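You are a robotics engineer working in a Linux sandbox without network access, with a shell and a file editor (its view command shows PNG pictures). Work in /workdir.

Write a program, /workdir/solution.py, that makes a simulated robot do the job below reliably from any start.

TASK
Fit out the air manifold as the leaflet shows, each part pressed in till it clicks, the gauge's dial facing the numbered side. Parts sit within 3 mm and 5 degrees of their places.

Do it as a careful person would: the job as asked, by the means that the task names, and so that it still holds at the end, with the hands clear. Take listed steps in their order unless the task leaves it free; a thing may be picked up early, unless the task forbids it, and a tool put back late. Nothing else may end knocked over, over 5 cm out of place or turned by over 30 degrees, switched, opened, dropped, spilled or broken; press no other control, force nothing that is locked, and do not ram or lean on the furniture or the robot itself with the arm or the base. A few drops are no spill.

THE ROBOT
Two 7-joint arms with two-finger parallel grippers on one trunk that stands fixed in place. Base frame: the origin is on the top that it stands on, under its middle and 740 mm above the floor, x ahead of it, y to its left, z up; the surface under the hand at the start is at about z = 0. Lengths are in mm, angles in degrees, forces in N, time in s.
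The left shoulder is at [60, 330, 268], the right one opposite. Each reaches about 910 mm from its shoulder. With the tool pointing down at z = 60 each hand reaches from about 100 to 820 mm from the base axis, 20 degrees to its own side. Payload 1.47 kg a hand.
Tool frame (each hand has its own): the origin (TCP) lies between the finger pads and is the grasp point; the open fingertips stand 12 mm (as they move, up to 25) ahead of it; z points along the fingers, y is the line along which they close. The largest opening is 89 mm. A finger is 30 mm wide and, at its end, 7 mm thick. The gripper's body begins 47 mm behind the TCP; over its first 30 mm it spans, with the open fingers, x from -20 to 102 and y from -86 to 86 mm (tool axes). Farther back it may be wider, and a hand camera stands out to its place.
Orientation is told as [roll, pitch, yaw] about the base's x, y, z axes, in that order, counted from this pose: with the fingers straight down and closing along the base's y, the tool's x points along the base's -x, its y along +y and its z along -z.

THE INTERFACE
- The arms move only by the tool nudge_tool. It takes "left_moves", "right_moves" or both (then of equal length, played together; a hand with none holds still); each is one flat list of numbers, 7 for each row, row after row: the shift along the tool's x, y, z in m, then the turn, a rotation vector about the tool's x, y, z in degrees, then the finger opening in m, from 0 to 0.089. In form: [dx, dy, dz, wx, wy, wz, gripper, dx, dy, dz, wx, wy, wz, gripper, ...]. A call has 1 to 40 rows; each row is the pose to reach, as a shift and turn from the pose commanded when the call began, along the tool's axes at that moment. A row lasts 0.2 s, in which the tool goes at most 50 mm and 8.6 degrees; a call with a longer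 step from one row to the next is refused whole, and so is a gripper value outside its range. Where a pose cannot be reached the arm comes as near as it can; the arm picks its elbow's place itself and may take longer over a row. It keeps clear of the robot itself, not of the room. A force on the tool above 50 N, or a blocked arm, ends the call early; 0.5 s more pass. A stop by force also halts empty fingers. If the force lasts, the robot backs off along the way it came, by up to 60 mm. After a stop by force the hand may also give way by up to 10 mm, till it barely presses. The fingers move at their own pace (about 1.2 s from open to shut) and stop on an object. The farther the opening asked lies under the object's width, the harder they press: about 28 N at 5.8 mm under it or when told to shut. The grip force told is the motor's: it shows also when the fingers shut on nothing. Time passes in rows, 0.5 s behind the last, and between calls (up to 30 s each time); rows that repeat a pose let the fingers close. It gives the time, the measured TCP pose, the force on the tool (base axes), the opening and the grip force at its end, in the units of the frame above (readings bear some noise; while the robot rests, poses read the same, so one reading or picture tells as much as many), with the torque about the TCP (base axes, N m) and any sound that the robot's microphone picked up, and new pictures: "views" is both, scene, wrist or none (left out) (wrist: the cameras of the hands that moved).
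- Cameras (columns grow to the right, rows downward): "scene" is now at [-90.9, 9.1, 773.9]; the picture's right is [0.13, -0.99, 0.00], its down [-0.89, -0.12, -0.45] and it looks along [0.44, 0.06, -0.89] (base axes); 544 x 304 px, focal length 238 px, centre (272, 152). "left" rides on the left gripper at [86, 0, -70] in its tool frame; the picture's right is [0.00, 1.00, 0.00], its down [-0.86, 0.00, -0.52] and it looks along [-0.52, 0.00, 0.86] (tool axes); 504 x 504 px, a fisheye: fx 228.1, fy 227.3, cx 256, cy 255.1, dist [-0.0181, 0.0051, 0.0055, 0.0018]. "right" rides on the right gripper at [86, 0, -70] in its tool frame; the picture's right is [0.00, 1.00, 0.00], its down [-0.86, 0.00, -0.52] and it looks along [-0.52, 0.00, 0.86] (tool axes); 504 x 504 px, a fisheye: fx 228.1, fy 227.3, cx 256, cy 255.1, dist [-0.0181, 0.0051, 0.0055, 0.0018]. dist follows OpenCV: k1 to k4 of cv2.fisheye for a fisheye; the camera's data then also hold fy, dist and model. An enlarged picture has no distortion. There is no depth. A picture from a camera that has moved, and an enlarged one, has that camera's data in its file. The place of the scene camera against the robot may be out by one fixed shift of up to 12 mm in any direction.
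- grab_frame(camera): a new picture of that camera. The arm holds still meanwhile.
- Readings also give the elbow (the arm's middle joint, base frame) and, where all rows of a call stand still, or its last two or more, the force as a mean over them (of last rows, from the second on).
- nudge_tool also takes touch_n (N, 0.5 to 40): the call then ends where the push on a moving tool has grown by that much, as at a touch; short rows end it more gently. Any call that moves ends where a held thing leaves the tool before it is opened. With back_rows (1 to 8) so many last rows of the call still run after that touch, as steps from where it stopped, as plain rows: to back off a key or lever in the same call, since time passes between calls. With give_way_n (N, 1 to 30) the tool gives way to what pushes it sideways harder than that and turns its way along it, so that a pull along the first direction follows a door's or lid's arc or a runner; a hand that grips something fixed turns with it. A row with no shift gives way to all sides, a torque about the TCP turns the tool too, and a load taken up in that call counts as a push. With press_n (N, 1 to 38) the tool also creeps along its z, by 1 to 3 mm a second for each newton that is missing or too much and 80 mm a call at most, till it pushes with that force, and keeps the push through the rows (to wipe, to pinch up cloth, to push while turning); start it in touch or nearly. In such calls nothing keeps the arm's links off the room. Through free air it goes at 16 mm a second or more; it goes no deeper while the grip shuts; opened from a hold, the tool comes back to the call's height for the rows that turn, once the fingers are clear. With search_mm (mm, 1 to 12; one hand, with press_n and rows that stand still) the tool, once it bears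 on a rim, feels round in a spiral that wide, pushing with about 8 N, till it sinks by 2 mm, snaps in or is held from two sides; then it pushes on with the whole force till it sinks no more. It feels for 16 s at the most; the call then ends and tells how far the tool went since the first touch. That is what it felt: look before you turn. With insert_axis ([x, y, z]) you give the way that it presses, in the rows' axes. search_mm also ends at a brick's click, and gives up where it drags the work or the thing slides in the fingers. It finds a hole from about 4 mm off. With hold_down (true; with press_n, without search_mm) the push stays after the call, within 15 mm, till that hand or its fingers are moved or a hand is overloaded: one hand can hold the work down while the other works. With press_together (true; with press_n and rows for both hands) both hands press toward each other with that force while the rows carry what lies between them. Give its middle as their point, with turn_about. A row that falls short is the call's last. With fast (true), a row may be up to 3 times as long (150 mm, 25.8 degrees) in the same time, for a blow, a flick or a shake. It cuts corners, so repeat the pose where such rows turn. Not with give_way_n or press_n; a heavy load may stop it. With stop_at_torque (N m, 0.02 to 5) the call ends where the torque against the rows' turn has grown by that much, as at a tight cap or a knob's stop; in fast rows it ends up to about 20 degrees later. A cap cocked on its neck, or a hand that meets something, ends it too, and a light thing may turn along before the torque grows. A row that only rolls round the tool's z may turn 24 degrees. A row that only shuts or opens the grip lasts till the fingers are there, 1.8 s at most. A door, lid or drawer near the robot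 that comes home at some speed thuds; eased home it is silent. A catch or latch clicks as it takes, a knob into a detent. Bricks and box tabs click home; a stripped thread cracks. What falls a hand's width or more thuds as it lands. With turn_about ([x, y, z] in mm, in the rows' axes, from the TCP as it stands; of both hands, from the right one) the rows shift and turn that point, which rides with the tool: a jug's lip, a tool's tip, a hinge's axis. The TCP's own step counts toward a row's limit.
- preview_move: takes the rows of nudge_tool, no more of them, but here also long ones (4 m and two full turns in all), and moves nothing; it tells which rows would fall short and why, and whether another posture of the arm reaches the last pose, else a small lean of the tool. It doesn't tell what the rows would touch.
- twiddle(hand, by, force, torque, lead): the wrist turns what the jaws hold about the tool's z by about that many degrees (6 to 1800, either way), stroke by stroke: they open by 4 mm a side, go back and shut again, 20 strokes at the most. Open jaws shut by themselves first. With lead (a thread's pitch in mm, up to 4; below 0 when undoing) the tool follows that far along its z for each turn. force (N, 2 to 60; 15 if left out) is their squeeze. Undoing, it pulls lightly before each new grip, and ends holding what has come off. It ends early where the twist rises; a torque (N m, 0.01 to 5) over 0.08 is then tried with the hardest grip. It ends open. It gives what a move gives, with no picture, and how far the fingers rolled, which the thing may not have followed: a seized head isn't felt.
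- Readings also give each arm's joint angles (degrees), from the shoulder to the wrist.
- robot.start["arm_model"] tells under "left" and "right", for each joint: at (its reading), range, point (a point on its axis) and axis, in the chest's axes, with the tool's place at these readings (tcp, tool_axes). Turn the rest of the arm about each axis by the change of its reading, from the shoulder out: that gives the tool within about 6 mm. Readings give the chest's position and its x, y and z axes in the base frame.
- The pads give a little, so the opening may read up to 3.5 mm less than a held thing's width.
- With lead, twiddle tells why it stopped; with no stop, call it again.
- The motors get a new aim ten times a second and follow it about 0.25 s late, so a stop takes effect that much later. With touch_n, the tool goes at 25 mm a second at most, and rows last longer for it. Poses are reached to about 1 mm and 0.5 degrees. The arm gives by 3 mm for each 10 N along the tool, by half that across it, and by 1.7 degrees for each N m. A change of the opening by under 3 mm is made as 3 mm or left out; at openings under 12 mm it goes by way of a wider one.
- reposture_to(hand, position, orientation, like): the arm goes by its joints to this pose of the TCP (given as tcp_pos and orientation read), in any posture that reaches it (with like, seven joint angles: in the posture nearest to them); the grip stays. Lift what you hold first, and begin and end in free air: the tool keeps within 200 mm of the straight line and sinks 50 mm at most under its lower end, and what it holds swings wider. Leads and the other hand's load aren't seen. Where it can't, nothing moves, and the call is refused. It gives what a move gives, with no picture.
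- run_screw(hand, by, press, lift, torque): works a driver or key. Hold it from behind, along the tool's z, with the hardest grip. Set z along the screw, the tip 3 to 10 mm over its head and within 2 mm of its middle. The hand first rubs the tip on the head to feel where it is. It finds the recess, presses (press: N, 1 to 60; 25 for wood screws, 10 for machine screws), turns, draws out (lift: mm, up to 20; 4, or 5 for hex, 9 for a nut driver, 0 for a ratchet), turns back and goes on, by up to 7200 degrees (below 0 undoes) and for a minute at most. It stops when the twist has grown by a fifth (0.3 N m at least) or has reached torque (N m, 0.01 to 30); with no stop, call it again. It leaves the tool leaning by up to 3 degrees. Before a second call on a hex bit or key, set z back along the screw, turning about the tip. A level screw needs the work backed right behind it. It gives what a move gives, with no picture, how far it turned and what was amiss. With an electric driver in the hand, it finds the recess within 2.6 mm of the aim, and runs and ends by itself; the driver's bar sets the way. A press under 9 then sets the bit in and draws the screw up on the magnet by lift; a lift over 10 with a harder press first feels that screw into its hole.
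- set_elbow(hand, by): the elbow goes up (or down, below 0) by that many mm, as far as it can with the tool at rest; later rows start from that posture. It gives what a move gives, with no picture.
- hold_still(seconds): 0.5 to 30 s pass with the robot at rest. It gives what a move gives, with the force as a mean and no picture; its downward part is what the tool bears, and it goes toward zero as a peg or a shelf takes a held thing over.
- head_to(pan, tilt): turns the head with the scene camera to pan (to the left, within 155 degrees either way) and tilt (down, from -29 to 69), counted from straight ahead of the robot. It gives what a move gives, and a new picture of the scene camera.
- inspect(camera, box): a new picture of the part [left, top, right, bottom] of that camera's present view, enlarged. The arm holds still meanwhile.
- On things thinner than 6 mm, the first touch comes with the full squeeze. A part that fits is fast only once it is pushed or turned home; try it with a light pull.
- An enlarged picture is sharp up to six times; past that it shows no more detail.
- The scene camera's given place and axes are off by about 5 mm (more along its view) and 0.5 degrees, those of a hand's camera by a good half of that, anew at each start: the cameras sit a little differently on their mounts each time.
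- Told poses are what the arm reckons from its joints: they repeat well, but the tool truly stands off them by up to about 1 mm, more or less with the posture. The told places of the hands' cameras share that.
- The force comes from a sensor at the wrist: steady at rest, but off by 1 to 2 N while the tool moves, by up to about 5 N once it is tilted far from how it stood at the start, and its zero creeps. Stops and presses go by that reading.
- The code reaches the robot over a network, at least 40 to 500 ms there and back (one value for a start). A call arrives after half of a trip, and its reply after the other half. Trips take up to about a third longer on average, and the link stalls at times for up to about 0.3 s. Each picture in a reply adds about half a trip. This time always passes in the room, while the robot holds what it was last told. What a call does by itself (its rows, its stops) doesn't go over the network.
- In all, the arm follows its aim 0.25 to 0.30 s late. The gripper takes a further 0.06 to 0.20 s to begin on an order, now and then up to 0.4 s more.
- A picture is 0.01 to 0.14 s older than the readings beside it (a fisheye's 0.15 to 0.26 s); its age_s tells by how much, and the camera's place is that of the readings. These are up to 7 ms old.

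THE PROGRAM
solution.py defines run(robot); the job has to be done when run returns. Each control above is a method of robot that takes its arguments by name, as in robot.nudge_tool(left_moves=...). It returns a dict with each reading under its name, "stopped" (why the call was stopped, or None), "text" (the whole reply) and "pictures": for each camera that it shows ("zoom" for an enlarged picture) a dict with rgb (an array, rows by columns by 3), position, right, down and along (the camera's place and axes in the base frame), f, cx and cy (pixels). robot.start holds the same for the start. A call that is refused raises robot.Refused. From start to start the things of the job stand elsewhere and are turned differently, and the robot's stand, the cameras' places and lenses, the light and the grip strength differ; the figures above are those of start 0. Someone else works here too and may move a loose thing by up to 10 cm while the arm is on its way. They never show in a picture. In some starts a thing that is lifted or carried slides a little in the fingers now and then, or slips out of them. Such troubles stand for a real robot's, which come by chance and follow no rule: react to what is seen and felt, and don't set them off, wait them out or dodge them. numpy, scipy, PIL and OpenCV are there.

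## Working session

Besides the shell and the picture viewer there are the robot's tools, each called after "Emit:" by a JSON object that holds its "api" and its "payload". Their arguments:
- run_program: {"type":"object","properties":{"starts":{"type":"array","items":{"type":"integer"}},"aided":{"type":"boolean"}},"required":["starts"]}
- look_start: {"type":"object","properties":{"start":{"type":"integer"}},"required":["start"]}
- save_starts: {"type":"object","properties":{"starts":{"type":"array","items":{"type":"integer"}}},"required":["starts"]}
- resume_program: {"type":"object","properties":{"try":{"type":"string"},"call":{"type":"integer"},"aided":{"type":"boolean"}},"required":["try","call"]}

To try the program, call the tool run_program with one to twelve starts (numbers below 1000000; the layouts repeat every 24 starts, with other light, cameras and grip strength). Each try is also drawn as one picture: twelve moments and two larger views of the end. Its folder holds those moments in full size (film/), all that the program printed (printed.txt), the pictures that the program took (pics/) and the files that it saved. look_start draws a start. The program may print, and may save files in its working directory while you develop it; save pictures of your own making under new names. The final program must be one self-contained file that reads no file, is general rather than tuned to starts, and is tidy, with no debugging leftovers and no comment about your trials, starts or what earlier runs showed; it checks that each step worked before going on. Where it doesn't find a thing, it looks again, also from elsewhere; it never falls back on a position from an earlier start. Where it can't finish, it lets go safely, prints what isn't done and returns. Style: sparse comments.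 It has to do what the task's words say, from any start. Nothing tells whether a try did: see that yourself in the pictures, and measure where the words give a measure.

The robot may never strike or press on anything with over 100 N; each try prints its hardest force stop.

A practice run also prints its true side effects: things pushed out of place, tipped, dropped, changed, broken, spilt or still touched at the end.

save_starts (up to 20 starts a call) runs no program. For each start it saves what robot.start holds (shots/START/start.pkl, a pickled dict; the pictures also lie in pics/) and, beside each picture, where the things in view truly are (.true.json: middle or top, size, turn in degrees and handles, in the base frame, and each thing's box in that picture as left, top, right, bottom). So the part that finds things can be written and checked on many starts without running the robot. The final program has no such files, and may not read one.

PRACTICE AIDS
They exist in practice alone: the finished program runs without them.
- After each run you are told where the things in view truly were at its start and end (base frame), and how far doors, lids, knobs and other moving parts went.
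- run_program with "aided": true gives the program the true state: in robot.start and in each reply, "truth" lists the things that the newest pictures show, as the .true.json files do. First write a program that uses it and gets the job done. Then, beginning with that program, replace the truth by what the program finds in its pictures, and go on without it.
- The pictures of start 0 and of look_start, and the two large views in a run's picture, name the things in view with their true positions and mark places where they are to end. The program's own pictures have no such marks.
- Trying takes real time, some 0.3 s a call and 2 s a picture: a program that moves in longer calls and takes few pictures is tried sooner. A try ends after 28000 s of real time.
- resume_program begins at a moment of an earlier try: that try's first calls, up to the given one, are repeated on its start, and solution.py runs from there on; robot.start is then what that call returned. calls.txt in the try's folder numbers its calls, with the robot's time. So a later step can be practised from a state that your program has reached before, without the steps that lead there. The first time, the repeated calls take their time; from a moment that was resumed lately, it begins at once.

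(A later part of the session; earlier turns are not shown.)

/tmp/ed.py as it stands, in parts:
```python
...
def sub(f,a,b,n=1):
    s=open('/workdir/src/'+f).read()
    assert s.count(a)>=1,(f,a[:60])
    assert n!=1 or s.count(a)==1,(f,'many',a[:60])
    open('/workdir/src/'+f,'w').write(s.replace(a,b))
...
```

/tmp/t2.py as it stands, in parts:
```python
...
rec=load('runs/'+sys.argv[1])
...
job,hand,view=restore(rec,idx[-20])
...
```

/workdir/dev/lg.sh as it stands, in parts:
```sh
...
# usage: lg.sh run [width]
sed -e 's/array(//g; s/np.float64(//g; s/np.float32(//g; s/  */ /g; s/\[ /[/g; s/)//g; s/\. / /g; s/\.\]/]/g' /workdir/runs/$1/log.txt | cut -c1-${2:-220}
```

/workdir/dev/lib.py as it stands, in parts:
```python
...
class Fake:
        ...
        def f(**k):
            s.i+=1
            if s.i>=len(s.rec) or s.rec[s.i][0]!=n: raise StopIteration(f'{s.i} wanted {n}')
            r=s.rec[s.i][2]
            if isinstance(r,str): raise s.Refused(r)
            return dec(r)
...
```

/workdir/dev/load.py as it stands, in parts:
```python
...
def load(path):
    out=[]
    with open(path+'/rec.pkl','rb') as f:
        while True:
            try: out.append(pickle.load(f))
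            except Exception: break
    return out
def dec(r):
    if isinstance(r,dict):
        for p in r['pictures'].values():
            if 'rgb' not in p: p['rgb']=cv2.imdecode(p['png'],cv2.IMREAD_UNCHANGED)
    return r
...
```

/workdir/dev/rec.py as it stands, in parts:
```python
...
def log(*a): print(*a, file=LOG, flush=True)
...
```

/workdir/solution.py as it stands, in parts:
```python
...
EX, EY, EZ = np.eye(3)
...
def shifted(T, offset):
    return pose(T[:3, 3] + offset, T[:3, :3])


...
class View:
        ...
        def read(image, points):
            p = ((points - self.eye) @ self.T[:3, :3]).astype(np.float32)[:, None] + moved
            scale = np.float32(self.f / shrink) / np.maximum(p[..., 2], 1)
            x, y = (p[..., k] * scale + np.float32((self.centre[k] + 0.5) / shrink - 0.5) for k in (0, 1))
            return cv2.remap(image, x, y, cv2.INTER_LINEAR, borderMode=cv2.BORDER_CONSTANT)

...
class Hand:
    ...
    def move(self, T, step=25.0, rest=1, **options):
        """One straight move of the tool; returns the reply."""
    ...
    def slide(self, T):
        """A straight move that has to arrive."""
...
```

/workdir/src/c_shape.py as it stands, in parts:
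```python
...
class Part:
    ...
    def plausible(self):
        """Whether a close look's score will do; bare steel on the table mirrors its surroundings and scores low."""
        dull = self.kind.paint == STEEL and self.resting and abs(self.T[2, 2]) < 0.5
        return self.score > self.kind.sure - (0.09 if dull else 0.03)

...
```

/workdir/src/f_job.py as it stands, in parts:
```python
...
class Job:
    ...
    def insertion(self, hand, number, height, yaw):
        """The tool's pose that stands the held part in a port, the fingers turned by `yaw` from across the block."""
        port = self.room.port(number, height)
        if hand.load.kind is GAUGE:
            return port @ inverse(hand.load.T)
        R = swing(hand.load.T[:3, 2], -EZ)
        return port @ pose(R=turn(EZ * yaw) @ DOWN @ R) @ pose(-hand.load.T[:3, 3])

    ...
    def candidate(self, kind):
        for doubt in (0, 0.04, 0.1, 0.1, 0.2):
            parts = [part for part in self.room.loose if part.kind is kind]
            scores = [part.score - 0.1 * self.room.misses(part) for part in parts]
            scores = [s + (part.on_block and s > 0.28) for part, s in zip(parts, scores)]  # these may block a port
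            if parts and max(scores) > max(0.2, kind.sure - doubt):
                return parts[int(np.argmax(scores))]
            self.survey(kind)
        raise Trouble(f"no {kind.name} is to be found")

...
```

```bash
cd /workdir && cat dev/rec.py && cat > /tmp/e11.py <<'EOF'
exec(open('dev/ed.py').read())
sub('f_job.py','part.on_block and s > 0.28','part.on_block and s > 0.31')
sub('c_shape.py','''        return self.score > self.kind.sure - (0.09 if dull else 0.03)''','''        return self.score > max(0.24, self.kind.sure - (0.09 if dull or self.on_block else 0.03))''')
EOF
python3 /tmp/e11.py
cat > dev/fault.py <<'EOF'

_rim = Job.feel_rim
def rim_fault(self, hand, number, yaw, view):
    key = (hand.load.kind.name, number)
    _rim(self, hand, number, yaw, view)
    if key in FAULTS:
        dx, dy, dz = FAULTS.pop(key)
        log("INJECT", key, dx, dy, dz)
        T = self.insertion(hand, number, hand.load.kind.mouth + dz, yaw)
        T = shifted(T, self.room.block[:3, :3] @ (dx, dy, 0))
        hand.slide(T)
        w = (hand.width + 9) / 1000
        up = (hand.T[2, :3] * 0.045).tolist()
        self.robot.nudge_tool(**{hand.name + "_moves": [0, 0, 0, 0, 0, 0, w] * 4 + [*up, 0, 0, 0, w] * 2 + [*up, 0, 0, 0, hand.opening / 1000] * 4})
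        hand.aim = shifted(hand.aim, 45 * EZ)
        hand.move(hand.aim)
Job.feel_rim = rim_fault
EOF
cat > dev/mkf.sh <<'EOF'
#!/bin/bash
cd /workdir; (cat src/*.py dev/rec.py dev/fault.py dev/main1.py; echo "FAULTS=$1"; echo "ORDER=${2:-list(range(15))}") > solution.py; python3 -c "import ast;ast.parse(open('solution.py').read())"
EOF
chmod +x dev/mkf.sh
dev/mkf.sh "{('large cartridge',1):(7,0,1),('small cartridge',3):(0,0,1),('small cartridge',5):(0,6,1),('blue collet',1):(6,0,1),('orange collet',3):(0,0,1),('hose tail',1):(0,0,1),('stopper',2):(4,0,1),('silencer',5):(0,0,1),('gauge',3):(0,0,1)}"
```

```text
import pickle, time, traceback
np.set_printoptions(precision=1, suppress=True, linewidth=200)
LOG = open("log.txt", "w")
def log(*a): print(*a, file=LOG, flush=True)
def snap(job):
    r = job.room; P = lambda p: p and (p.kind.name, p.T, p.score, p.use)
    return dict(block=r.block, middle=r.middle, fitted=[(k.name, n) for k, n in r.fitted], loose=[P(p) for p in r.loose],
                cards=[(b.T, b.half) for b in r.cards], clutter=cv2.imencode(".png", r.clutter.astype("u1"))[1],
                boards=[(b.T, b.half, b.radius) for b in r.boards],
                busy=job.busy and job.busy.name, rounds=job.rounds,
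                hands={h.name: dict(correction=h.correction, tint=h.tint, T=h.T, q=h.q, width=h.width, aim=h.aim, opening=h.opening, load=P(h.load), refuge=h.refuge) for h in job.hands})
def unsnap(job, s):
    r = job.room; KN = {k.name: k for k in KINDS}
    def P(p):
        if p:
            part = Part(KN[p[0]], p[1], p[2]); part.use = p[3] if len(p) > 3 else "head"; return part
    r.block, r.middle = s["block"], s["middle"]; r.fitted = [(KN[k], n) for k, n in s["fitted"]]; r.loose = [P(p) for p in s["loose"]]
    r.cards = [Box(*c) for c in s["cards"]]; r.clutter = cv2.imdecode(s["clutter"], -1) > 0
    r.boards = [Box(*b) for b in s.get("boards", [])]
    job.rounds = s.get("rounds", 1)
    for h in job.hands:
        h.__dict__.update(s["hands"][h.name]); h.load = P(h.load)
        if h.name == s.get("busy") or h.load and not s.get("busy"): job.busy = h
TRUTH = []; LIMIT = [1e18]
def true(kind, near):
    """True centre minus the estimate, and true tilt (aided runs only)."""
    words = kind.name.split()
    own = [t for t in TRUTH if all(w in t["name"] for w in words)]
    if not own: return ""
    t = min(own, key=lambda t: norm(t["centre"] - near))
    return f"TRUE{np.array(t['centre']) - near} {t['tilt']}"
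class Rec:
    def __init__(s, robot, start=None):
        s.r = robot; s.start = start or robot.start; s.Refused = robot.Refused; s.calls = []; s.job = None; s.f = open("rec.pkl", "wb"); s.n = 0
        pickle.dump(("start", {}, s.strip(s.start), ""), s.f); s.last = dict(s.start)
    def strip(s, r):
        r = dict(r); r["pictures"] = {c: {**{k: v for k, v in p.items() if k != "rgb"}, "png": cv2.imencode(".png", p["rgb"], [cv2.IMWRITE_PNG_COMPRESSION, 1])[1]} for c, p in r.get("pictures", {}).items()}
        return r
    def __getattr__(s, n):
        def f(**k):
            s.n += 1
            if time.time() > LIMIT[0]: raise TimeoutError('dev limit')
            tag = snap(s.job) if s.job and n == "inspect" else ""
            try: r = getattr(s.r, n)(**k)
            except s.r.Refused as e:
                log("REFUSED", s.n, n, str(e)[:200]); pickle.dump((n, k, str(e), tag), s.f); s.f.flush(); raise
            pickle.dump((n, k, s.strip(r), tag), s.f); s.f.flush(); s.last.update(r)
            if n == "inspect": TRUTH[:] = r.get("truth") or []
            if n == "reposture_to":
                d = np.array(r[k["hand"] + "_joint angles"]) - k["like"]
                if np.abs(d).max() > 28 and not r.get("stopped"): log("posture off", s.n, d, np.array(k["like"]))
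            if r.get("stopped") and "as was asked" not in r["stopped"] and "it sank and" not in r["stopped"]: log("STOP", s.n, n, r["stopped"][:150])
            if "leant" in r["text"]: log("LEANT", s.n, [l for l in r["text"].split("\n") if "leant" in l])
            if "out of reach" in r["text"] or "fall short" in r["text"]: log("SHORT", s.n, n, [l[:100] for l in r["text"].split("\n") if "reach" in l or "short" in l])
            for l in r["text"].split("\n"):
                if l.startswith("heard") and "snap" not in l: log("SOUND", s.n, l[:100])
            return r
        return f
```

Emit:
{"api": "run_program", "payload": {"starts": [22,18], "aided": true}}

```text
start 22: the program ran to its end; ended at 3364 s after 1614 calls; force stops 0; side effects: none; picture: runs/046_start22/film.png
truly, at the start (base frame, mm): red manifold block middle [276.0, 118.0, 19.0], turned -81.0 degrees; large brass cartridge middle [373.0, 129.0, 12.0], turned 96.0 degrees; blue release collet middle [111.0, 146.0, 9.0], turned -173.0 degrees; large brass cartridge middle [375.0, 242.0, 12.0], turned -171.0 degrees; blue release collet middle [387.0, -196.0, 9.0], turned 155.0 degrees; small brass cartridge middle [109.0, 259.0, 12.0], turned 176.0 degrees; orange release collet middle [33.0, 81.0, 9.0], turned 149.0 degrees; large brass cartridge middle [467.0, 306.0, 12.0], turned -21.0 degrees; blue release collet middle [375.0, 40.0, 9.0], turned -63.0 degrees; small brass cartridge middle [388.0, 334.0, 12.0], turned 44.0 degrees; orange release collet middle [378.0, -111.0, 9.0], turned -27.0 degrees; push-in hose tail middle [303.0, -194.0, 9.0], turned -88.0 degrees; push-in hose tail middle [366.0, -28.0, 9.0], turned -36.0 degrees; yellow blanking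 stopper middle [102.0, 21.0, 10.0], turned 166.0 degrees; sintered bronze silencer middle [173.0, 252.0, 8.0], turned -98.0 degrees; black pressure gauge middle [242.0, -190.0, 10.0], turned -90.0 degrees
truly, at the end (base frame, mm): red manifold block middle [273.0, 118.0, 19.0], turned -83.0 degrees; large brass cartridge middle [278.0, 76.0, 36.0], turned 179.0 degrees; blue release collet middle [278.0, 76.0, 47.0], turned 133.0 degrees; large brass cartridge middle [268.0, 155.0, 36.0], turned 151.0 degrees; blue release collet middle [264.0, 195.0, 47.0], turned -73.0 degrees; small brass cartridge middle [283.0, 36.0, 36.0], turned 133.0 degrees; orange release collet middle [283.0, 36.0, 47.0], turned 95.0 degrees; large brass cartridge middle [264.0, 195.0, 36.0], turned -83.0 degrees; blue release collet middle [268.0, 155.0, 47.0], turned 2.0 degrees; small brass cartridge middle [273.0, 116.0, 36.0], turned -115.0 degrees; orange release collet middle [273.0, 116.0, 47.0], turned 56.0 degrees; push-in hose tail middle [303.0, -194.0, 9.0], turned -88.0 degrees; push-in hose tail middle [264.0, 195.0, 58.0], turned 173.0 degrees; yellow blanking stopper middle [435.0, 217.0, 22.0], turned 171.0 degrees; sintered bronze silencer middle [173.0, 252.0, 8.0], turned -98.0 degrees; black pressure gauge middle [242.0, -190.0, 10.0], turned -90.0 degrees

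start 18: the program ran to its end; ended at 2636 s after 1278 calls; force stops 0; side effects: none; picture: runs/046_start18/film.png
truly, at the start (base frame, mm): red manifold block middle [316.0, 364.0, 19.0], turned -93.0 degrees; large brass cartridge middle [163.0, 416.0, 12.0], turned -68.0 degrees; blue release collet middle [181.0, 68.0, 9.0], turned -113.0 degrees; large brass cartridge middle [439.0, 391.0, 12.0], turned 18.0 degrees; blue release collet middle [417.0, 337.0, 9.0], turned -25.0 degrees; small brass cartridge middle [442.0, 610.0, 12.0], turned -56.0 degrees; orange release collet middle [226.0, 671.0, 9.0], turned 93.0 degrees; large brass cartridge middle [123.0, 572.0, 12.0], turned 114.0 degrees; blue release collet middle [453.0, 178.0, 9.0], turned -107.0 degrees; small brass cartridge middle [411.0, 529.0, 12.0], turned -23.0 degrees; orange release collet middle [406.0, 245.0, 9.0], turned 160.0 degrees; push-in hose tail middle [270.0, 84.0, 9.0], turned 92.0 degrees; push-in hose tail middle [459.0, 30.0, 9.0], turned 27.0 degrees; yellow blanking stopper middle [428.0, 456.0, 10.0], turned -67.0 degrees; sintered bronze silencer middle [149.0, 632.0, 8.0], turned -92.0 degrees; black pressure gauge middle [108.0, 210.0, 10.0], turned 95.0 degrees
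truly, at the end (base frame, mm): red manifold block middle [316.0, 364.0, 19.0], turned -93.0 degrees; large brass cartridge middle [318.0, 402.0, 36.0], turned -71.0 degrees; blue release collet middle [318.0, 402.0, 47.0], turned 17.0 degrees; large brass cartridge middle [320.0, 441.0, 36.0], turned -29.0 degrees; blue release collet middle [320.0, 441.0, 47.0], turned -103.0 degrees; small brass cartridge middle [312.0, 282.0, 36.0], turned 48.0 degrees; orange release collet middle [312.0, 282.0, 47.0], turned 90.0 degrees; large brass cartridge middle [314.0, 322.0, 36.0], turned 66.0 degrees; blue release collet middle [314.0, 322.0, 47.0], turned -126.0 degrees; small brass cartridge middle [316.0, 362.0, 36.0], turned -101.0 degrees; orange release collet middle [316.0, 362.0, 47.0], turned 125.0 degrees; push-in hose tail middle [320.0, 441.0, 58.0], turned 158.0 degrees; push-in hose tail middle [459.0, 30.0, 9.0], turned 27.0 degrees; yellow blanking stopper middle [318.0, 402.0, 53.0], turned 65.0 degrees; sintered bronze silencer middle [149.0, 632.0, 8.0], turned -92.0 degrees; black pressure gauge middle [108.0, 210.0, 10.0], turned 95.0 degrees
```

```bash
cd /workdir; for r in 046_start22 046_start18; do echo "#### $r"; cat runs/$r/printed.txt; grep -nE "^==|INJECT|TROUBLE|TILT|HOME|STOP|SOUND|Error|^end|^survey" runs/$r/log.txt | sed 's/np.float64//g' | cut -c1-190; done
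```

```text
#### 046_start22
25:survey [('gauge', (242.0), (-188.0), (0.79)), ('blue ', (387.0), (-195.0), (0.75)), ('blue ', (374.0), (41.0), (0.7)), ('orang', (378.0), (-110.0), (0.7)), ('large', (467.0), (306.0), (0.
26:== large cartridge 1 188 196.7 87
40:INJECT ('large cartridge', 1) 7 0 1
41:TROUBLE the large cartridge slipped out of the left hand 
42:survey [('large', (373.0), (242.0), (0.75)), ('large', (372.0), (128.0), (0.73)), ('large', (262.0), (201.0), (0.59)), ('large', (183.0), (-261.0), (0.39)), ('large', (301.0), (-263.0), (
73:   TILT 0.6 False
77:HOME large cartridge 1 True 1.2 [-0.6 -2.5]
78:== large cartridge 2 385 423.9 186
95:HOME large cartridge 2 True 0.8 [-1.2 -2.1]
96:== small cartridge 3 431 478.1 216
109:INJECT ('small cartridge', 3) 0 0 1
110:TROUBLE the small cartridge slipped out of the left hand 
111:survey [('small', (107.0), (259.0), (0.68)), ('small', (274.0), (113.0), (0.62)), ('small', (170.0), (533.0), (0.41))]
137:HOME small cartridge 3 True 0.3 [-4.3  3.2]
138:== large cartridge 4 600 652.1 293
155:HOME large cartridge 4 True 0.2 [-3.2  3.8]
156:== small cartridge 5 651 708.8 323
181:INJECT ('small cartridge', 5) 0 6 1
182:TROUBLE the small cartridge slipped out of the right hand 
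183:survey [('small', (284.0), (36.0), (0.51)), ('small', (170.0), (533.0), (0.41))]
190:STOP 388 nudge_tool stopped in row 3 (right hand): the held thing left the tool; the commanded pose is now the measured one
191:TROUBLE the small cartridge slipped out of the right hand 
192:survey [('small', (274.0), (33.0), (0.53)), ('small', (170.0), (533.0), (0.41)), ('small', (185.0), (252.0), (0.3))]
208:   TILT 1.3 False
212:HOME small cartridge 5 True 0.0 [-3.9  3.5]
213:== blue collet 1 1015 1043.5 442
226:INJECT ('blue collet', 1) 6 0 1
227:TROUBLE the blue collet slipped out of the left hand 
228:survey [('blue ', (374.0), (41.0), (0.7)), ('blue ', (110.0), (146.0), (0.69)), ('blue ', (263.0), (198.0), (0.54))]
253:HOME blue collet 1 True 0.4 [-4.5  2.9]
254:== blue collet 2 1154 1187.0 516
271:   TILT 0.6 False
275:HOME blue collet 2 True 0.1 [-3.2  2.6]
276:== orange collet 3 1214 1249.3 548
288:INJECT ('orange collet', 3) 0 0 1
289:TROUBLE the orange collet slipped out of the left hand 
290:survey [('orang', (273.0), (116.0), (0.72)), ('orang', (33.0), (82.0), (0.56))]
293:HOME orange collet 3 True 0.2 [-3.   3.4]
294:== blue collet 4 1276 1317.6 583
310:HOME blue collet 4 True 0.7 [-1.8 -5. ]
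311:== orange collet 5 1331 1376.9 617
337:   TILT 12.5 False
348:   TILT 0.2 False
352:HOME orange collet 5 True 0.8 [-2.8 -5.1]
353:== hose tail 1 1453 1497.2 680
357:TROUBLE the hose tail is not where it was seen 
358:survey [('hose ', (303.0), (-194.0), (0.43)), ('hose ', (364.0), (-26.0), (0.37)), ('hose ', (294.0), (170.0), (0.37)), ('hose ', (311.0), (41.0), (0.37)), ('hose ', (312.0), (38.0), (0.
359:TROUBLE the hose tail is not where it was seen 
364:survey [('hose ', (366.0), (-28.0), (0.58)), ('hose ', (303.0), (-194.0), (0.43)), ('hose ', (292.0), (194.0), (0.37)), ('hose ', (311.0), (41.0), (0.37)), ('hose ', (312.0), (38.0), (0.
365:TROUBLE the hose tail is not where it was seen 
368:survey [('hose ', (366.0), (-28.0), (0.58)), ('hose ', (303.0), (-194.0), (0.45)), ('hose ', (294.0), (183.0), (0.42)), ('hose ', (292.0), (194.0), (0.37)), ('hose ', (312.0), (38.0), (0
374:TROUBLE the hose tail has moved 
375:TROUBLE the hose tail is not where it was seen 
381:TROUBLE the hose tail has moved 
402:INJECT ('hose tail', 1) 0 0 1
403:TROUBLE the hose tail slipped out of the left hand 
404:survey [('hose ', (263.0), (195.0), (0.78)), ('hose ', (303.0), (-194.0), (0.45)), ('hose ', (312.0), (38.0), (0.36)), ('hose ', (310.0), (42.0), (0.36)), ('hose ', (364.0), (-18.0), (0.
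408:HOME hose tail 1 True 0.1 [-4.   2.2]
409:== stopper 2 1918 1953.7 852
440:INJECT ('stopper', 2) 4 0 1
441:TROUBLE the stopper slipped out of the left hand 
443:survey [('stopp', (424.0), (214.0), (0.38))]
448:survey [('stopp', (424.0), (214.0), (0.38))]
449:survey [('stopp', (424.0), (214.0), (0.38))]
456:TROUBLE the stopper is not where it was seen 
461:survey []
466:survey [('stopp', (425.0), (205.0), (0.32))]
467:survey [('stopp', (422.0), (211.0), (0.32))]
471:survey [('stopp', (422.0), (211.0), (0.32))]
476:survey [('stopp', (422.0), (211.0), (0.32))]
477:TROUBLE no stopper is to be found 
478:survey [('stopp', (422.0), (211.0), (0.32))]
482:survey [('stopp', (422.0), (211.0), (0.32))]
487:survey [('stopp', (425.0), (207.0), (0.35))]
488:survey [('stopp', (422.0), (211.0), (0.36))]
495:TROUBLE the stopper is not where it was seen 
500:survey []
505:survey [('stopp', (425.0), (207.0), (0.36))]
506:survey [('stopp', (425.0), (207.0), (0.36))]
510:survey [('stopp', (425.0), (207.0), (0.36))]
515:survey [('stopp', (425.0), (206.0), (0.38))]
516:TROUBLE no stopper is to be found 
517:survey [('stopp', (425.0), (206.0), (0.38))]
521:survey [('stopp', (425.0), (206.0), (0.38))]
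526:survey [('stopp', (425.0), (206.0), (0.38))]
527:survey [('stopp', (425.0), (206.0), (0.38))]
531:survey [('stopp', (425.0), (206.0), (0.38))]
532:TROUBLE no stopper is to be found 
537:survey [('stopp', (425.0), (206.0), (0.38))]
538:survey [('stopp', (425.0), (206.0), (0.38))]
542:survey [('stopp', (425.0), (206.0), (0.38))]
547:survey [('stopp', (425.0), (206.0), (0.38)), ('stopp', (425.0), (225.0), (0.3))]
548:survey [('stopp', (425.0), (206.0), (0.38)), ('stopp', (425.0), (225.0), (0.3))]
549:TROUBLE no stopper is to be found 
553:survey [('stopp', (425.0), (206.0), (0.38)), ('stopp', (425.0), (225.0), (0.3))]
558:survey [('stopp', (426.0), (207.0), (0.44)), ('stopp', (425.0), (225.0), (0.3))]
559:survey [('stopp', (426.0), (207.0), (0.44)), ('stopp', (425.0), (225.0), (0.3))]
564:survey [('stopp', (426.0), (207.0), (0.44)), ('stopp', (425.0), (225.0), (0.3))]
569:survey [('stopp', (426.0), (207.0), (0.44)), ('stopp', (425.0), (225.0), (0.3))]
570:TROUBLE no stopper is to be found 
606:    if time.time() > LIMIT[0]: raise TimeoutError('dev limit')
608:TimeoutError: dev limit
610:end 3019 3363.3 1615
#### 046_start18
18:survey [('blue ', (418.0), (337.0), (0.83)), ('blue ', (182.0), (68.0), (0.8)), ('blue ', (454.0), (178.0), (0.75)), ('orang', (406.0), (245.0), (0.74)), ('large', (162.0), (416.0), (0.73
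19:== large cartridge 1 177 162.6 71
38:INJECT ('large cartridge', 1) 7 0 1
39:TROUBLE the large cartridge slipped out of the left hand 
40:survey [('large', (437.0), (390.0), (0.73)), ('large', (123.0), (573.0), (0.69)), ('large', (320.0), (440.0), (0.53)), ('large', (235.0), (-15.0), (0.38)), ('large', (292.0), (-12.0), (0.
58:STOP 138 nudge_tool stopped in row 5 (left hand): the held thing left the tool; the commanded pose is now the measured one
59:TROUBLE the large cartridge slipped out of the left hand 
60:survey [('large', (437.0), (390.0), (0.73)), ('large', (140.0), (20.0), (0.7)), ('large', (123.0), (573.0), (0.69)), ('large', (235.0), (-15.0), (0.38)), ('large', (292.0), (-12.0), (0.35
76:HOME large cartridge 1 True 0.2 [-3.7 -2.4]
77:== large cartridge 2 361 361.2 171
94:HOME large cartridge 2 True 0.0 [-5.9 -1.5]
95:== small cartridge 3 406 413.2 204
108:INJECT ('small cartridge', 3) 0 0 1
109:TROUBLE the small cartridge slipped out of the left hand 
110:survey [('small', (316.0), (362.0), (0.65)), ('small', (443.0), (610.0), (0.64)), ('small', (315.0), (323.0), (0.43)), ('small', (223.0), (779.0), (0.38)), ('small', (348.0), (-12.0), (0
114:HOME small cartridge 3 True 0.4 [-5.3 -0.3]
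115:== large cartridge 4 496 501.2 239
133:   TILT 0.3 False
137:HOME large cartridge 4 True 0.1 [-4.7 -0.5]
138:== small cartridge 5 547 555.5 272
139:TROUBLE the small cartridge is not where it was seen 
153:INJECT ('small cartridge', 5) 0 6 1
154:TROUBLE the small cartridge slipped out of the left hand 
155:survey [('small', (308.0), (281.0), (0.52)), ('small', (223.0), (779.0), (0.38)), ('small', (292.0), (282.0), (0.36)), ('small', (348.0), (-12.0), (0.33)), ('small', (342.0), (439.0), (0
165:TROUBLE the small cartridge is not where it was seen 
190:HOME small cartridge 5 True -0.1 [-0.1 -1.5]
191:== blue collet 1 782 780.9 374
197:TROUBLE the blue collet has moved 
210:INJECT ('blue collet', 1) 6 0 1
211:TROUBLE the blue collet slipped out of the left hand 
212:survey [('blue ', (182.0), (68.0), (0.8)), ('blue ', (454.0), (178.0), (0.75)), ('blue ', (319.0), (434.0), (0.72))]
228:HOME blue collet 1 True 0.2 [-4.9 -2.8]
229:== blue collet 2 894 892.1 442
236:TROUBLE the blue collet is not between the fingers 
253:   TILT 0.7 False
257:HOME blue collet 2 True 0.4 [-3.9 -0.9]
258:== orange collet 3 969 970.6 489
271:INJECT ('orange collet', 3) 0 0 1
272:TROUBLE the orange collet slipped out of the left hand 
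273:survey [('orang', (227.0), (671.0), (0.7)), ('orang', (315.0), (365.0), (0.59))]
299:   TILT 0.6 False
303:HOME orange collet 3 True 0.4 [-5.5 -1.7]
304:== blue collet 4 1100 1095.4 564
320:HOME blue collet 4 True 0.4 [-5.2 -0.4]
321:== orange collet 5 1150 1144.3 594
338:   TILT 0.7 False
342:HOME orange collet 5 True 0.3 [-4.   0.6]
343:== hose tail 1 1206 1198.8 627
344:survey [('hose ', (347.0), (396.0), (0.31)), ('hose ', (346.0), (371.0), (0.3)), ('hose ', (345.0), (337.0), (0.3))]
345:TROUBLE the hose tail is not where it was seen 
346:survey [('hose ', (269.0), (84.0), (0.41)), ('hose ', (346.0), (371.0), (0.3)), ('hose ', (345.0), (337.0), (0.3))]
367:INJECT ('hose tail', 1) 0 0 1
368:TROUBLE the hose tail slipped out of the left hand 
369:survey [('hose ', (328.0), (434.0), (0.45)), ('hose ', (347.0), (442.0), (0.31)), ('hose ', (346.0), (371.0), (0.3)), ('hose ', (345.0), (337.0), (0.3))]
373:HOME hose tail 1 True 0.3 [-5.2 -2.2]
374:== stopper 2 1410 1388.0 718
380:TROUBLE the stopper has moved 
411:INJECT ('stopper', 2) 4 0 1
412:TROUBLE the stopper slipped out of the left hand 
413:survey [('stopp', (318.0), (413.0), (0.56)), ('stopp', (315.0), (402.0), (0.53)), ('stopp', (318.0), (419.0), (0.5)), ('stopp', (319.0), (432.0), (0.35))]
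423:TROUBLE the stopper is not where it was seen 
424:survey [('stopp', (246.0), (61.0), 1.0), ('stopp', (318.0), (419.0), (0.35)), ('stopp', (319.0), (432.0), (0.35))]
425:TROUBLE the stopper is not where it was seen 
449:HOME stopper 2 True 0.5 [-3.8 -0.3]
450:== hose tail 4 1635 1645.7 882
456:TROUBLE the hose tail has moved 
457:TROUBLE the hose tail is not where it was seen 
458:survey [('hose ', (347.0), (449.0), (0.33)), ('hose ', (346.0), (371.0), (0.3)), ('hose ', (345.0), (337.0), (0.3))]
459:survey [('hose ', (347.0), (449.0), (0.33)), ('hose ', (347.0), (398.0), (0.31)), ('hose ', (346.0), (371.0), (0.3)), ('hose ', (345.0), (337.0), (0.3))]
460:TROUBLE the hose tail is not where it was seen 
461:survey [('hose ', (323.0), (445.0), (0.44)), ('hose ', (347.0), (449.0), (0.33)), ('hose ', (347.0), (398.0), (0.31)), ('hose ', (345.0), (337.0), (0.3))]
462:TROUBLE the hose tail is not where it was seen 
463:survey [('hose ', (346.0), (445.0), (0.34)), ('hose ', (347.0), (398.0), (0.31)), ('hose ', (345.0), (337.0), (0.3))]
464:survey [('hose ', (346.0), (445.0), (0.34)), ('hose ', (347.0), (398.0), (0.31)), ('hose ', (345.0), (337.0), (0.3))]
465:TROUBLE the hose tail is not where it was seen 
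466:survey [('hose ', (325.0), (442.0), (0.42)), ('hose ', (346.0), (445.0), (0.34)), ('hose ', (347.0), (398.0), (0.31))]
471:TROUBLE the hose tail has moved 
472:survey [('hose ', (325.0), (442.0), (0.42)), ('hose ', (346.0), (445.0), (0.34)), ('hose ', (347.0), (398.0), (0.31))]
473:survey [('hose ', (325.0), (442.0), (0.42)), ('hose ', (349.0), (419.0), (0.41)), ('hose ', (346.0), (445.0), (0.34)), ('hose ', (345.0), (344.0), (0.31)), ('hose ', (351.0), (420.0), (0
474:TROUBLE the hose tail is not where it was seen 
475:survey [('hose ', (325.0), (442.0), (0.42)), ('hose ', (346.0), (445.0), (0.34)), ('hose ', (345.0), (344.0), (0.31)), ('hose ', (351.0), (420.0), (0.31)), ('hose ', (347.0), (398.0), (0
476:survey [('hose ', (325.0), (442.0), (0.42)), ('hose ', (346.0), (445.0), (0.34)), ('hose ', (345.0), (344.0), (0.31)), ('hose ', (351.0), (420.0), (0.31)), ('hose ', (347.0), (398.0), (0
481:TROUBLE the hose tail has moved 
482:survey [('hose ', (325.0), (442.0), (0.42)), ('hose ', (346.0), (445.0), (0.34)), ('hose ', (345.0), (344.0), (0.31)), ('hose ', (351.0), (420.0), (0.31)), ('hose ', (347.0), (398.0), (0
483:TROUBLE the hose tail is not where it was seen 
484:survey [('hose ', (325.0), (442.0), (0.42)), ('hose ', (346.0), (445.0), (0.34)), ('hose ', (345.0), (344.0), (0.31)), ('hose ', (351.0), (420.0), (0.31)), ('hose ', (347.0), (398.0), (0
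485:TROUBLE the hose tail is not where it was seen 
486:survey [('hose ', (325.0), (442.0), (0.42)), ('hose ', (346.0), (445.0), (0.34)), ('hose ', (345.0), (344.0), (0.31)), ('hose ', (351.0), (420.0), (0.31)), ('hose ', (347.0), (398.0), (0
487:survey [('hose ', (325.0), (442.0), (0.42)), ('hose ', (348.0), (402.0), (0.38)), ('hose ', (346.0), (445.0), (0.34)), ('hose ', (345.0), (344.0), (0.31)), ('hose ', (351.0), (420.0), (0
488:TROUBLE the hose tail is not where it was seen 
489:survey [('hose ', (325.0), (442.0), (0.42)), ('hose ', (348.0), (402.0), (0.38)), ('hose ', (346.0), (445.0), (0.34)), ('hose ', (345.0), (344.0), (0.31)), ('hose ', (351.0), (420.0), (0
490:survey [('hose ', (325.0), (442.0), (0.42)), ('hose ', (348.0), (402.0), (0.38)), ('hose ', (346.0), (445.0), (0.34)), ('hose ', (345.0), (344.0), (0.31)), ('hose ', (351.0), (420.0), (0
495:TROUBLE the hose tail has moved 
496:survey [('hose ', (325.0), (442.0), (0.42)), ('hose ', (348.0), (402.0), (0.38)), ('hose ', (346.0), (445.0), (0.34)), ('hose ', (345.0), (344.0), (0.31)), ('hose ', (351.0), (420.0), (0
497:survey [('hose ', (325.0), (442.0), (0.42)), ('hose ', (348.0), (402.0), (0.38)), ('hose ', (346.0), (445.0), (0.34)), ('hose ', (345.0), (344.0), (0.31)), ('hose ', (351.0), (420.0), (0
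502:TROUBLE the hose tail has moved 
503:survey [('hose ', (325.0), (442.0), (0.42)), ('hose ', (348.0), (402.0), (0.38)), ('hose ', (346.0), (445.0), (0.34)), ('hose ', (345.0), (344.0), (0.31)), ('hose ', (351.0), (420.0), (0
504:survey [('hose ', (325.0), (442.0), (0.42)), ('hose ', (348.0), (402.0), (0.38)), ('hose ', (349.0), (420.0), (0.37)), ('hose ', (346.0), (445.0), (0.34)), ('hose ', (345.0), (344.0), (0
509:TROUBLE the hose tail has moved 
510:survey [('hose ', (325.0), (442.0), (0.42)), ('hose ', (348.0), (402.0), (0.38)), ('hose ', (349.0), (420.0), (0.37)), ('hose ', (346.0), (445.0), (0.34)), ('hose ', (345.0), (344.0), (0
511:survey [('hose ', (325.0), (442.0), (0.42)), ('hose ', (348.0), (402.0), (0.38)), ('hose ', (349.0), (420.0), (0.37)), ('hose ', (346.0), (445.0), (0.34)), ('hose ', (345.0), (344.0), (0
515:TROUBLE the hose tail is not where it was seen 
551:    if time.time() > LIMIT[0]: raise TimeoutError('dev limit')
553:TimeoutError: dev limit
555:end 2739 2635.6 1279
```

```bash
cd /workdir && sed -n 440,462p runs/046_start22/log.txt | sed 's/np.float64//g' | cut -c1-220; cat dev/pics.py; cat dev/lib.py | head -70
```

```text
INJECT ('stopper', 2) 4 0 1
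TROUBLE the stopper slipped out of the left hand 
REFUSED 930 reposture_to it found no way there; nothing moved
survey [('stopp', (424.0), (214.0), (0.38))]
REFUSED 950 reposture_to it found no way there; nothing moved
REFUSED 952 reposture_to it found no way there; nothing moved
   excused: <run_path>.Refusal: reposture_to was refused: it found no way there; nothing moved
REFUSED 953 reposture_to it found no way there; nothing moved
survey [('stopp', (424.0), (214.0), (0.38))]
survey [('stopp', (424.0), (214.0), (0.38))]
REFUSED 981 reposture_to it found no way there; nothing moved
REFUSED 983 reposture_to it found no way there; nothing moved
   excused: <run_path>.Refusal: reposture_to was refused: it found no way there; nothing moved
examine stopper [('stopp', array([430.2, 216.7,   9.6]), 0.36, 0.23, 83)] TRUE[ 4.8  0.3 12.4] 145
examine stopper [('stopp', array([430.7, 216.7,  25.6]), 0.35, 0.29, 87), ('stopp', array([430.2, 216.7,   9.6]), 0.36, 0.23, 83)] TRUE[ 4.3  0.3 -3.6] 145
examine stopper [('stopp', array([427.6, 215.6,  24.4]), 0.4, 0.31, 163)] TRUE[ 7.4  1.4 -2.4] 145
TROUBLE the stopper is not where it was seen 
REFUSED 1002 reposture_to it found no way there; nothing moved
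REFUSED 1004 reposture_to it found no way there; nothing moved
   excused: <run_path>.Refusal: reposture_to was refused: it found no way there; nothing moved
REFUSED 1005 reposture_to it found no way there; nothing moved
survey []
REFUSED 1026 reposture_to it found no way there; nothing moved
import glob,json,sys
from PIL import Image, ImageDraw
run,a,n=sys.argv[1],int(sys.argv[2]),int(sys.argv[3]); S=int(sys.argv[4]) if len(sys.argv)>4 else 250
fs=sorted(glob.glob(f'/workdir/runs/{run}/pics/*_zoom.png'),key=lambda f:int(f.split('/')[-1].split('_')[0]))
print(len(fs)); cols=1500//S
fs=list(enumerate(fs))[a:a+n]
W=Image.new('RGB',(cols*S,(len(fs)+cols-1)//cols*S)); d=ImageDraw.Draw(W)
for i,(k,f) in enumerate(fs):
    W.paste(Image.open(f).resize((S,S)),(i%cols*S,i//cols*S)); j=json.load(open(f[:-3]+'json'))
    d.text((i%cols*S+3,i//cols*S+3),f"{k} #{f.split('/')[-1][:-9]} {[round(v) for v in j['position']]}",fill=(255,0,255))
W.save('/tmp/b.png')
import sys; sys.path.insert(0,'/workdir/dev')
from load import *
src(globals())
def overlay(v,bodies,T,crop=None,zoom=1,im=None):
    f=features(bodies,T,v.eye); im=v.rgb if im is None else im
    c=v.project(f.edges.mean(0)); o=np.zeros(2)
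    if crop:
        o=np.round(c-crop); im=cv2.getRectSubPix(v.rgb,(2*crop,2*crop),tuple(o+crop-0.5))
    im=cv2.resize(im,None,fx=zoom,fy=zoom,interpolation=cv2.INTER_CUBIC)
    for u,s in zip(v.project(f.edges),v.sees(f.edges)):
        cv2.circle(im,tuple(np.round(((u-o+0.5)*zoom-0.5)*8).astype(int)),8,(0,255,0) if s else (255,0,255),-1,cv2.LINE_AA,3)
    return im
def log(*a): print(*a)
def true(*a): return ""
import traceback
KN={k.name:k for k in KINDS}
class Fake:
    class Refused(Exception): pass
    def __init__(s,rec,i=0): s.rec=rec; s.i=i; s.start=dec(rec[0][2])
    def __getattr__(s,n):
        def f(**k):
            s.i+=1
            if s.i>=len(s.rec) or s.rec[s.i][0]!=n: raise StopIteration(f'{s.i} wanted {n}')
            r=s.rec[s.i][2]
            if isinstance(r,str): raise s.Refused(r)
            return dec(r)
        return f
_jobs={}
def restore(rec,i):
    """The job as it stood before inspect call i."""
    if id(rec) not in _jobs: _jobs[id(rec)]=Job(Fake(rec))
    job=_jobs[id(rec)]; job.robot.i=i-1; s=rec[i][3]; r=job.room
    P=lambda p: p and Part(KN[p[0]],p[1],p[2])
    r.block,r.middle=s['block'],s['middle']; r.fitted=[(KN[k],n) for k,n in s['fitted']]; r.loose=[P(p) for p in s['loose']]
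    r.cards=[Box(*c) for c in s['cards']]; r.clutter=cv2.imdecode(s['clutter'],-1)>0
    if 'boards' in s: r.boards=[Box(*b) for b in s['boards']]
    for h in job.hands:
        h.__dict__.update(s['hands'][h.name]); h.load=P(h.load)
    hand=job.hands[HANDS.index(rec[i][1]['camera'])]
    return job,hand,View(dec(rec[i][2])['pictures']['zoom'],hand.T@hand.correction@inverse(hand.T),hand.tint)

def with_boards(rec):
    idx=[i for i,(n,k,r,s) in enumerate(rec) if n=='inspect' and not isinstance(r,str) and s['rounds']==1][:6]
    views=[]
    for i in idx:
        job,hand,v=restore(rec,i); views.append(hand.mask(v))
    job.room.first_views=views; job.room.note_boards(); job.bound_sides(job.room.middle,850)
    return job
```

```bash
cd /workdir && ls runs/046_start22/pics | grep -E "^(09[0-9][0-9]|9[0-9][0-9]).*png" | tr '\n' ' '; python3 - <<'EOF'
import glob
fs=sorted(glob.glob('/workdir/runs/046_start22/pics/*_zoom.png'),key=lambda f:int(f.split('/')[-1].split('_')[0]))
print(len(fs), fs[-1])
EOF
cat > /tmp/v1.py <<'EOF'
exec(open('/workdir/dev/lib.py').read())
rec=load('runs/046_start22')
ims=[]
for i in range(900,1000):
    n,k,r,s=rec[i]
    if n=='inspect' and not isinstance(r,str):
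        print(i,k); ims.append(cv2.resize(dec(r)['pictures']['zoom']['rgb'],(500,500)))
ims=[ims[0],ims[1],ims[2]]+ims[-3:]
cv2.imwrite('/tmp/b.png',np.vstack([np.hstack(ims[:3]),np.hstack(ims[3:6])])[...,::-1])
EOF
python3 /tmp/v1.py
```

```text
907_zoom.png 909_zoom.png 920_zoom.png 925_zoom.png 930_zoom.png 939_zoom.png 949_zoom.png 954_zoom.png 956_zoom.png 962_zoom.png 975_zoom.png 976_zoom.png 986_zoom.png 988_zoom.png 990_zoom.png 992_zoom.png 994_zoom.png 369 /workdir/runs/046_start22/pics/1690_zoom.png
908 {'camera': 'left', 'box': [192, 181, 322, 312]}
909 {'camera': 'left', 'box': [198, 231, 314, 348]}
919 {'camera': 'left', 'box': [161, 95, 353, 287]}
921 {'camera': 'left', 'box': [160, 95, 351, 286]}
923 {'camera': 'left', 'box': [159, 94, 351, 286]}
925 {'camera': 'left', 'box': [160, 95, 352, 287]}
927 {'camera': 'left', 'box': [161, 94, 352, 286]}
935 {'camera': 'right', 'box': [160, 94, 352, 286]}
937 {'camera': 'right', 'box': [161, 94, 352, 286]}
942 {'camera': 'left', 'box': [159, 94, 351, 286]}
944 {'camera': 'left', 'box': [160, 95, 352, 287]}
946 {'camera': 'left', 'box': [160, 95, 352, 287]}
948 {'camera': 'left', 'box': [160, 96, 351, 287]}
958 {'camera': 'right', 'box': [160, 94, 352, 286]}
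960 {'camera': 'right', 'box': [161, 94, 353, 286]}
965 {'camera': 'left', 'box': [161, 95, 353, 287]}
968 {'camera': 'left', 'box': [161, 94, 353, 286]}
972 {'camera': 'left', 'box': [160, 96, 352, 287]}
974 {'camera': 'left', 'box': [161, 93, 353, 286]}
976 {'camera': 'left', 'box': [161, 96, 353, 288]}
978 {'camera': 'left', 'box': [161, 95, 352, 287]}
987 {'camera': 'right', 'box': [198, 133, 315, 249]}
993 {'camera': 'left', 'box': [160, 94, 352, 286]}
995 {'camera': 'left', 'box': [160, 95, 352, 287]}
997 {'camera': 'left', 'box': [160, 95, 351, 286]}
999 {'camera': 'left', 'box': [160, 96, 351, 287]}
```

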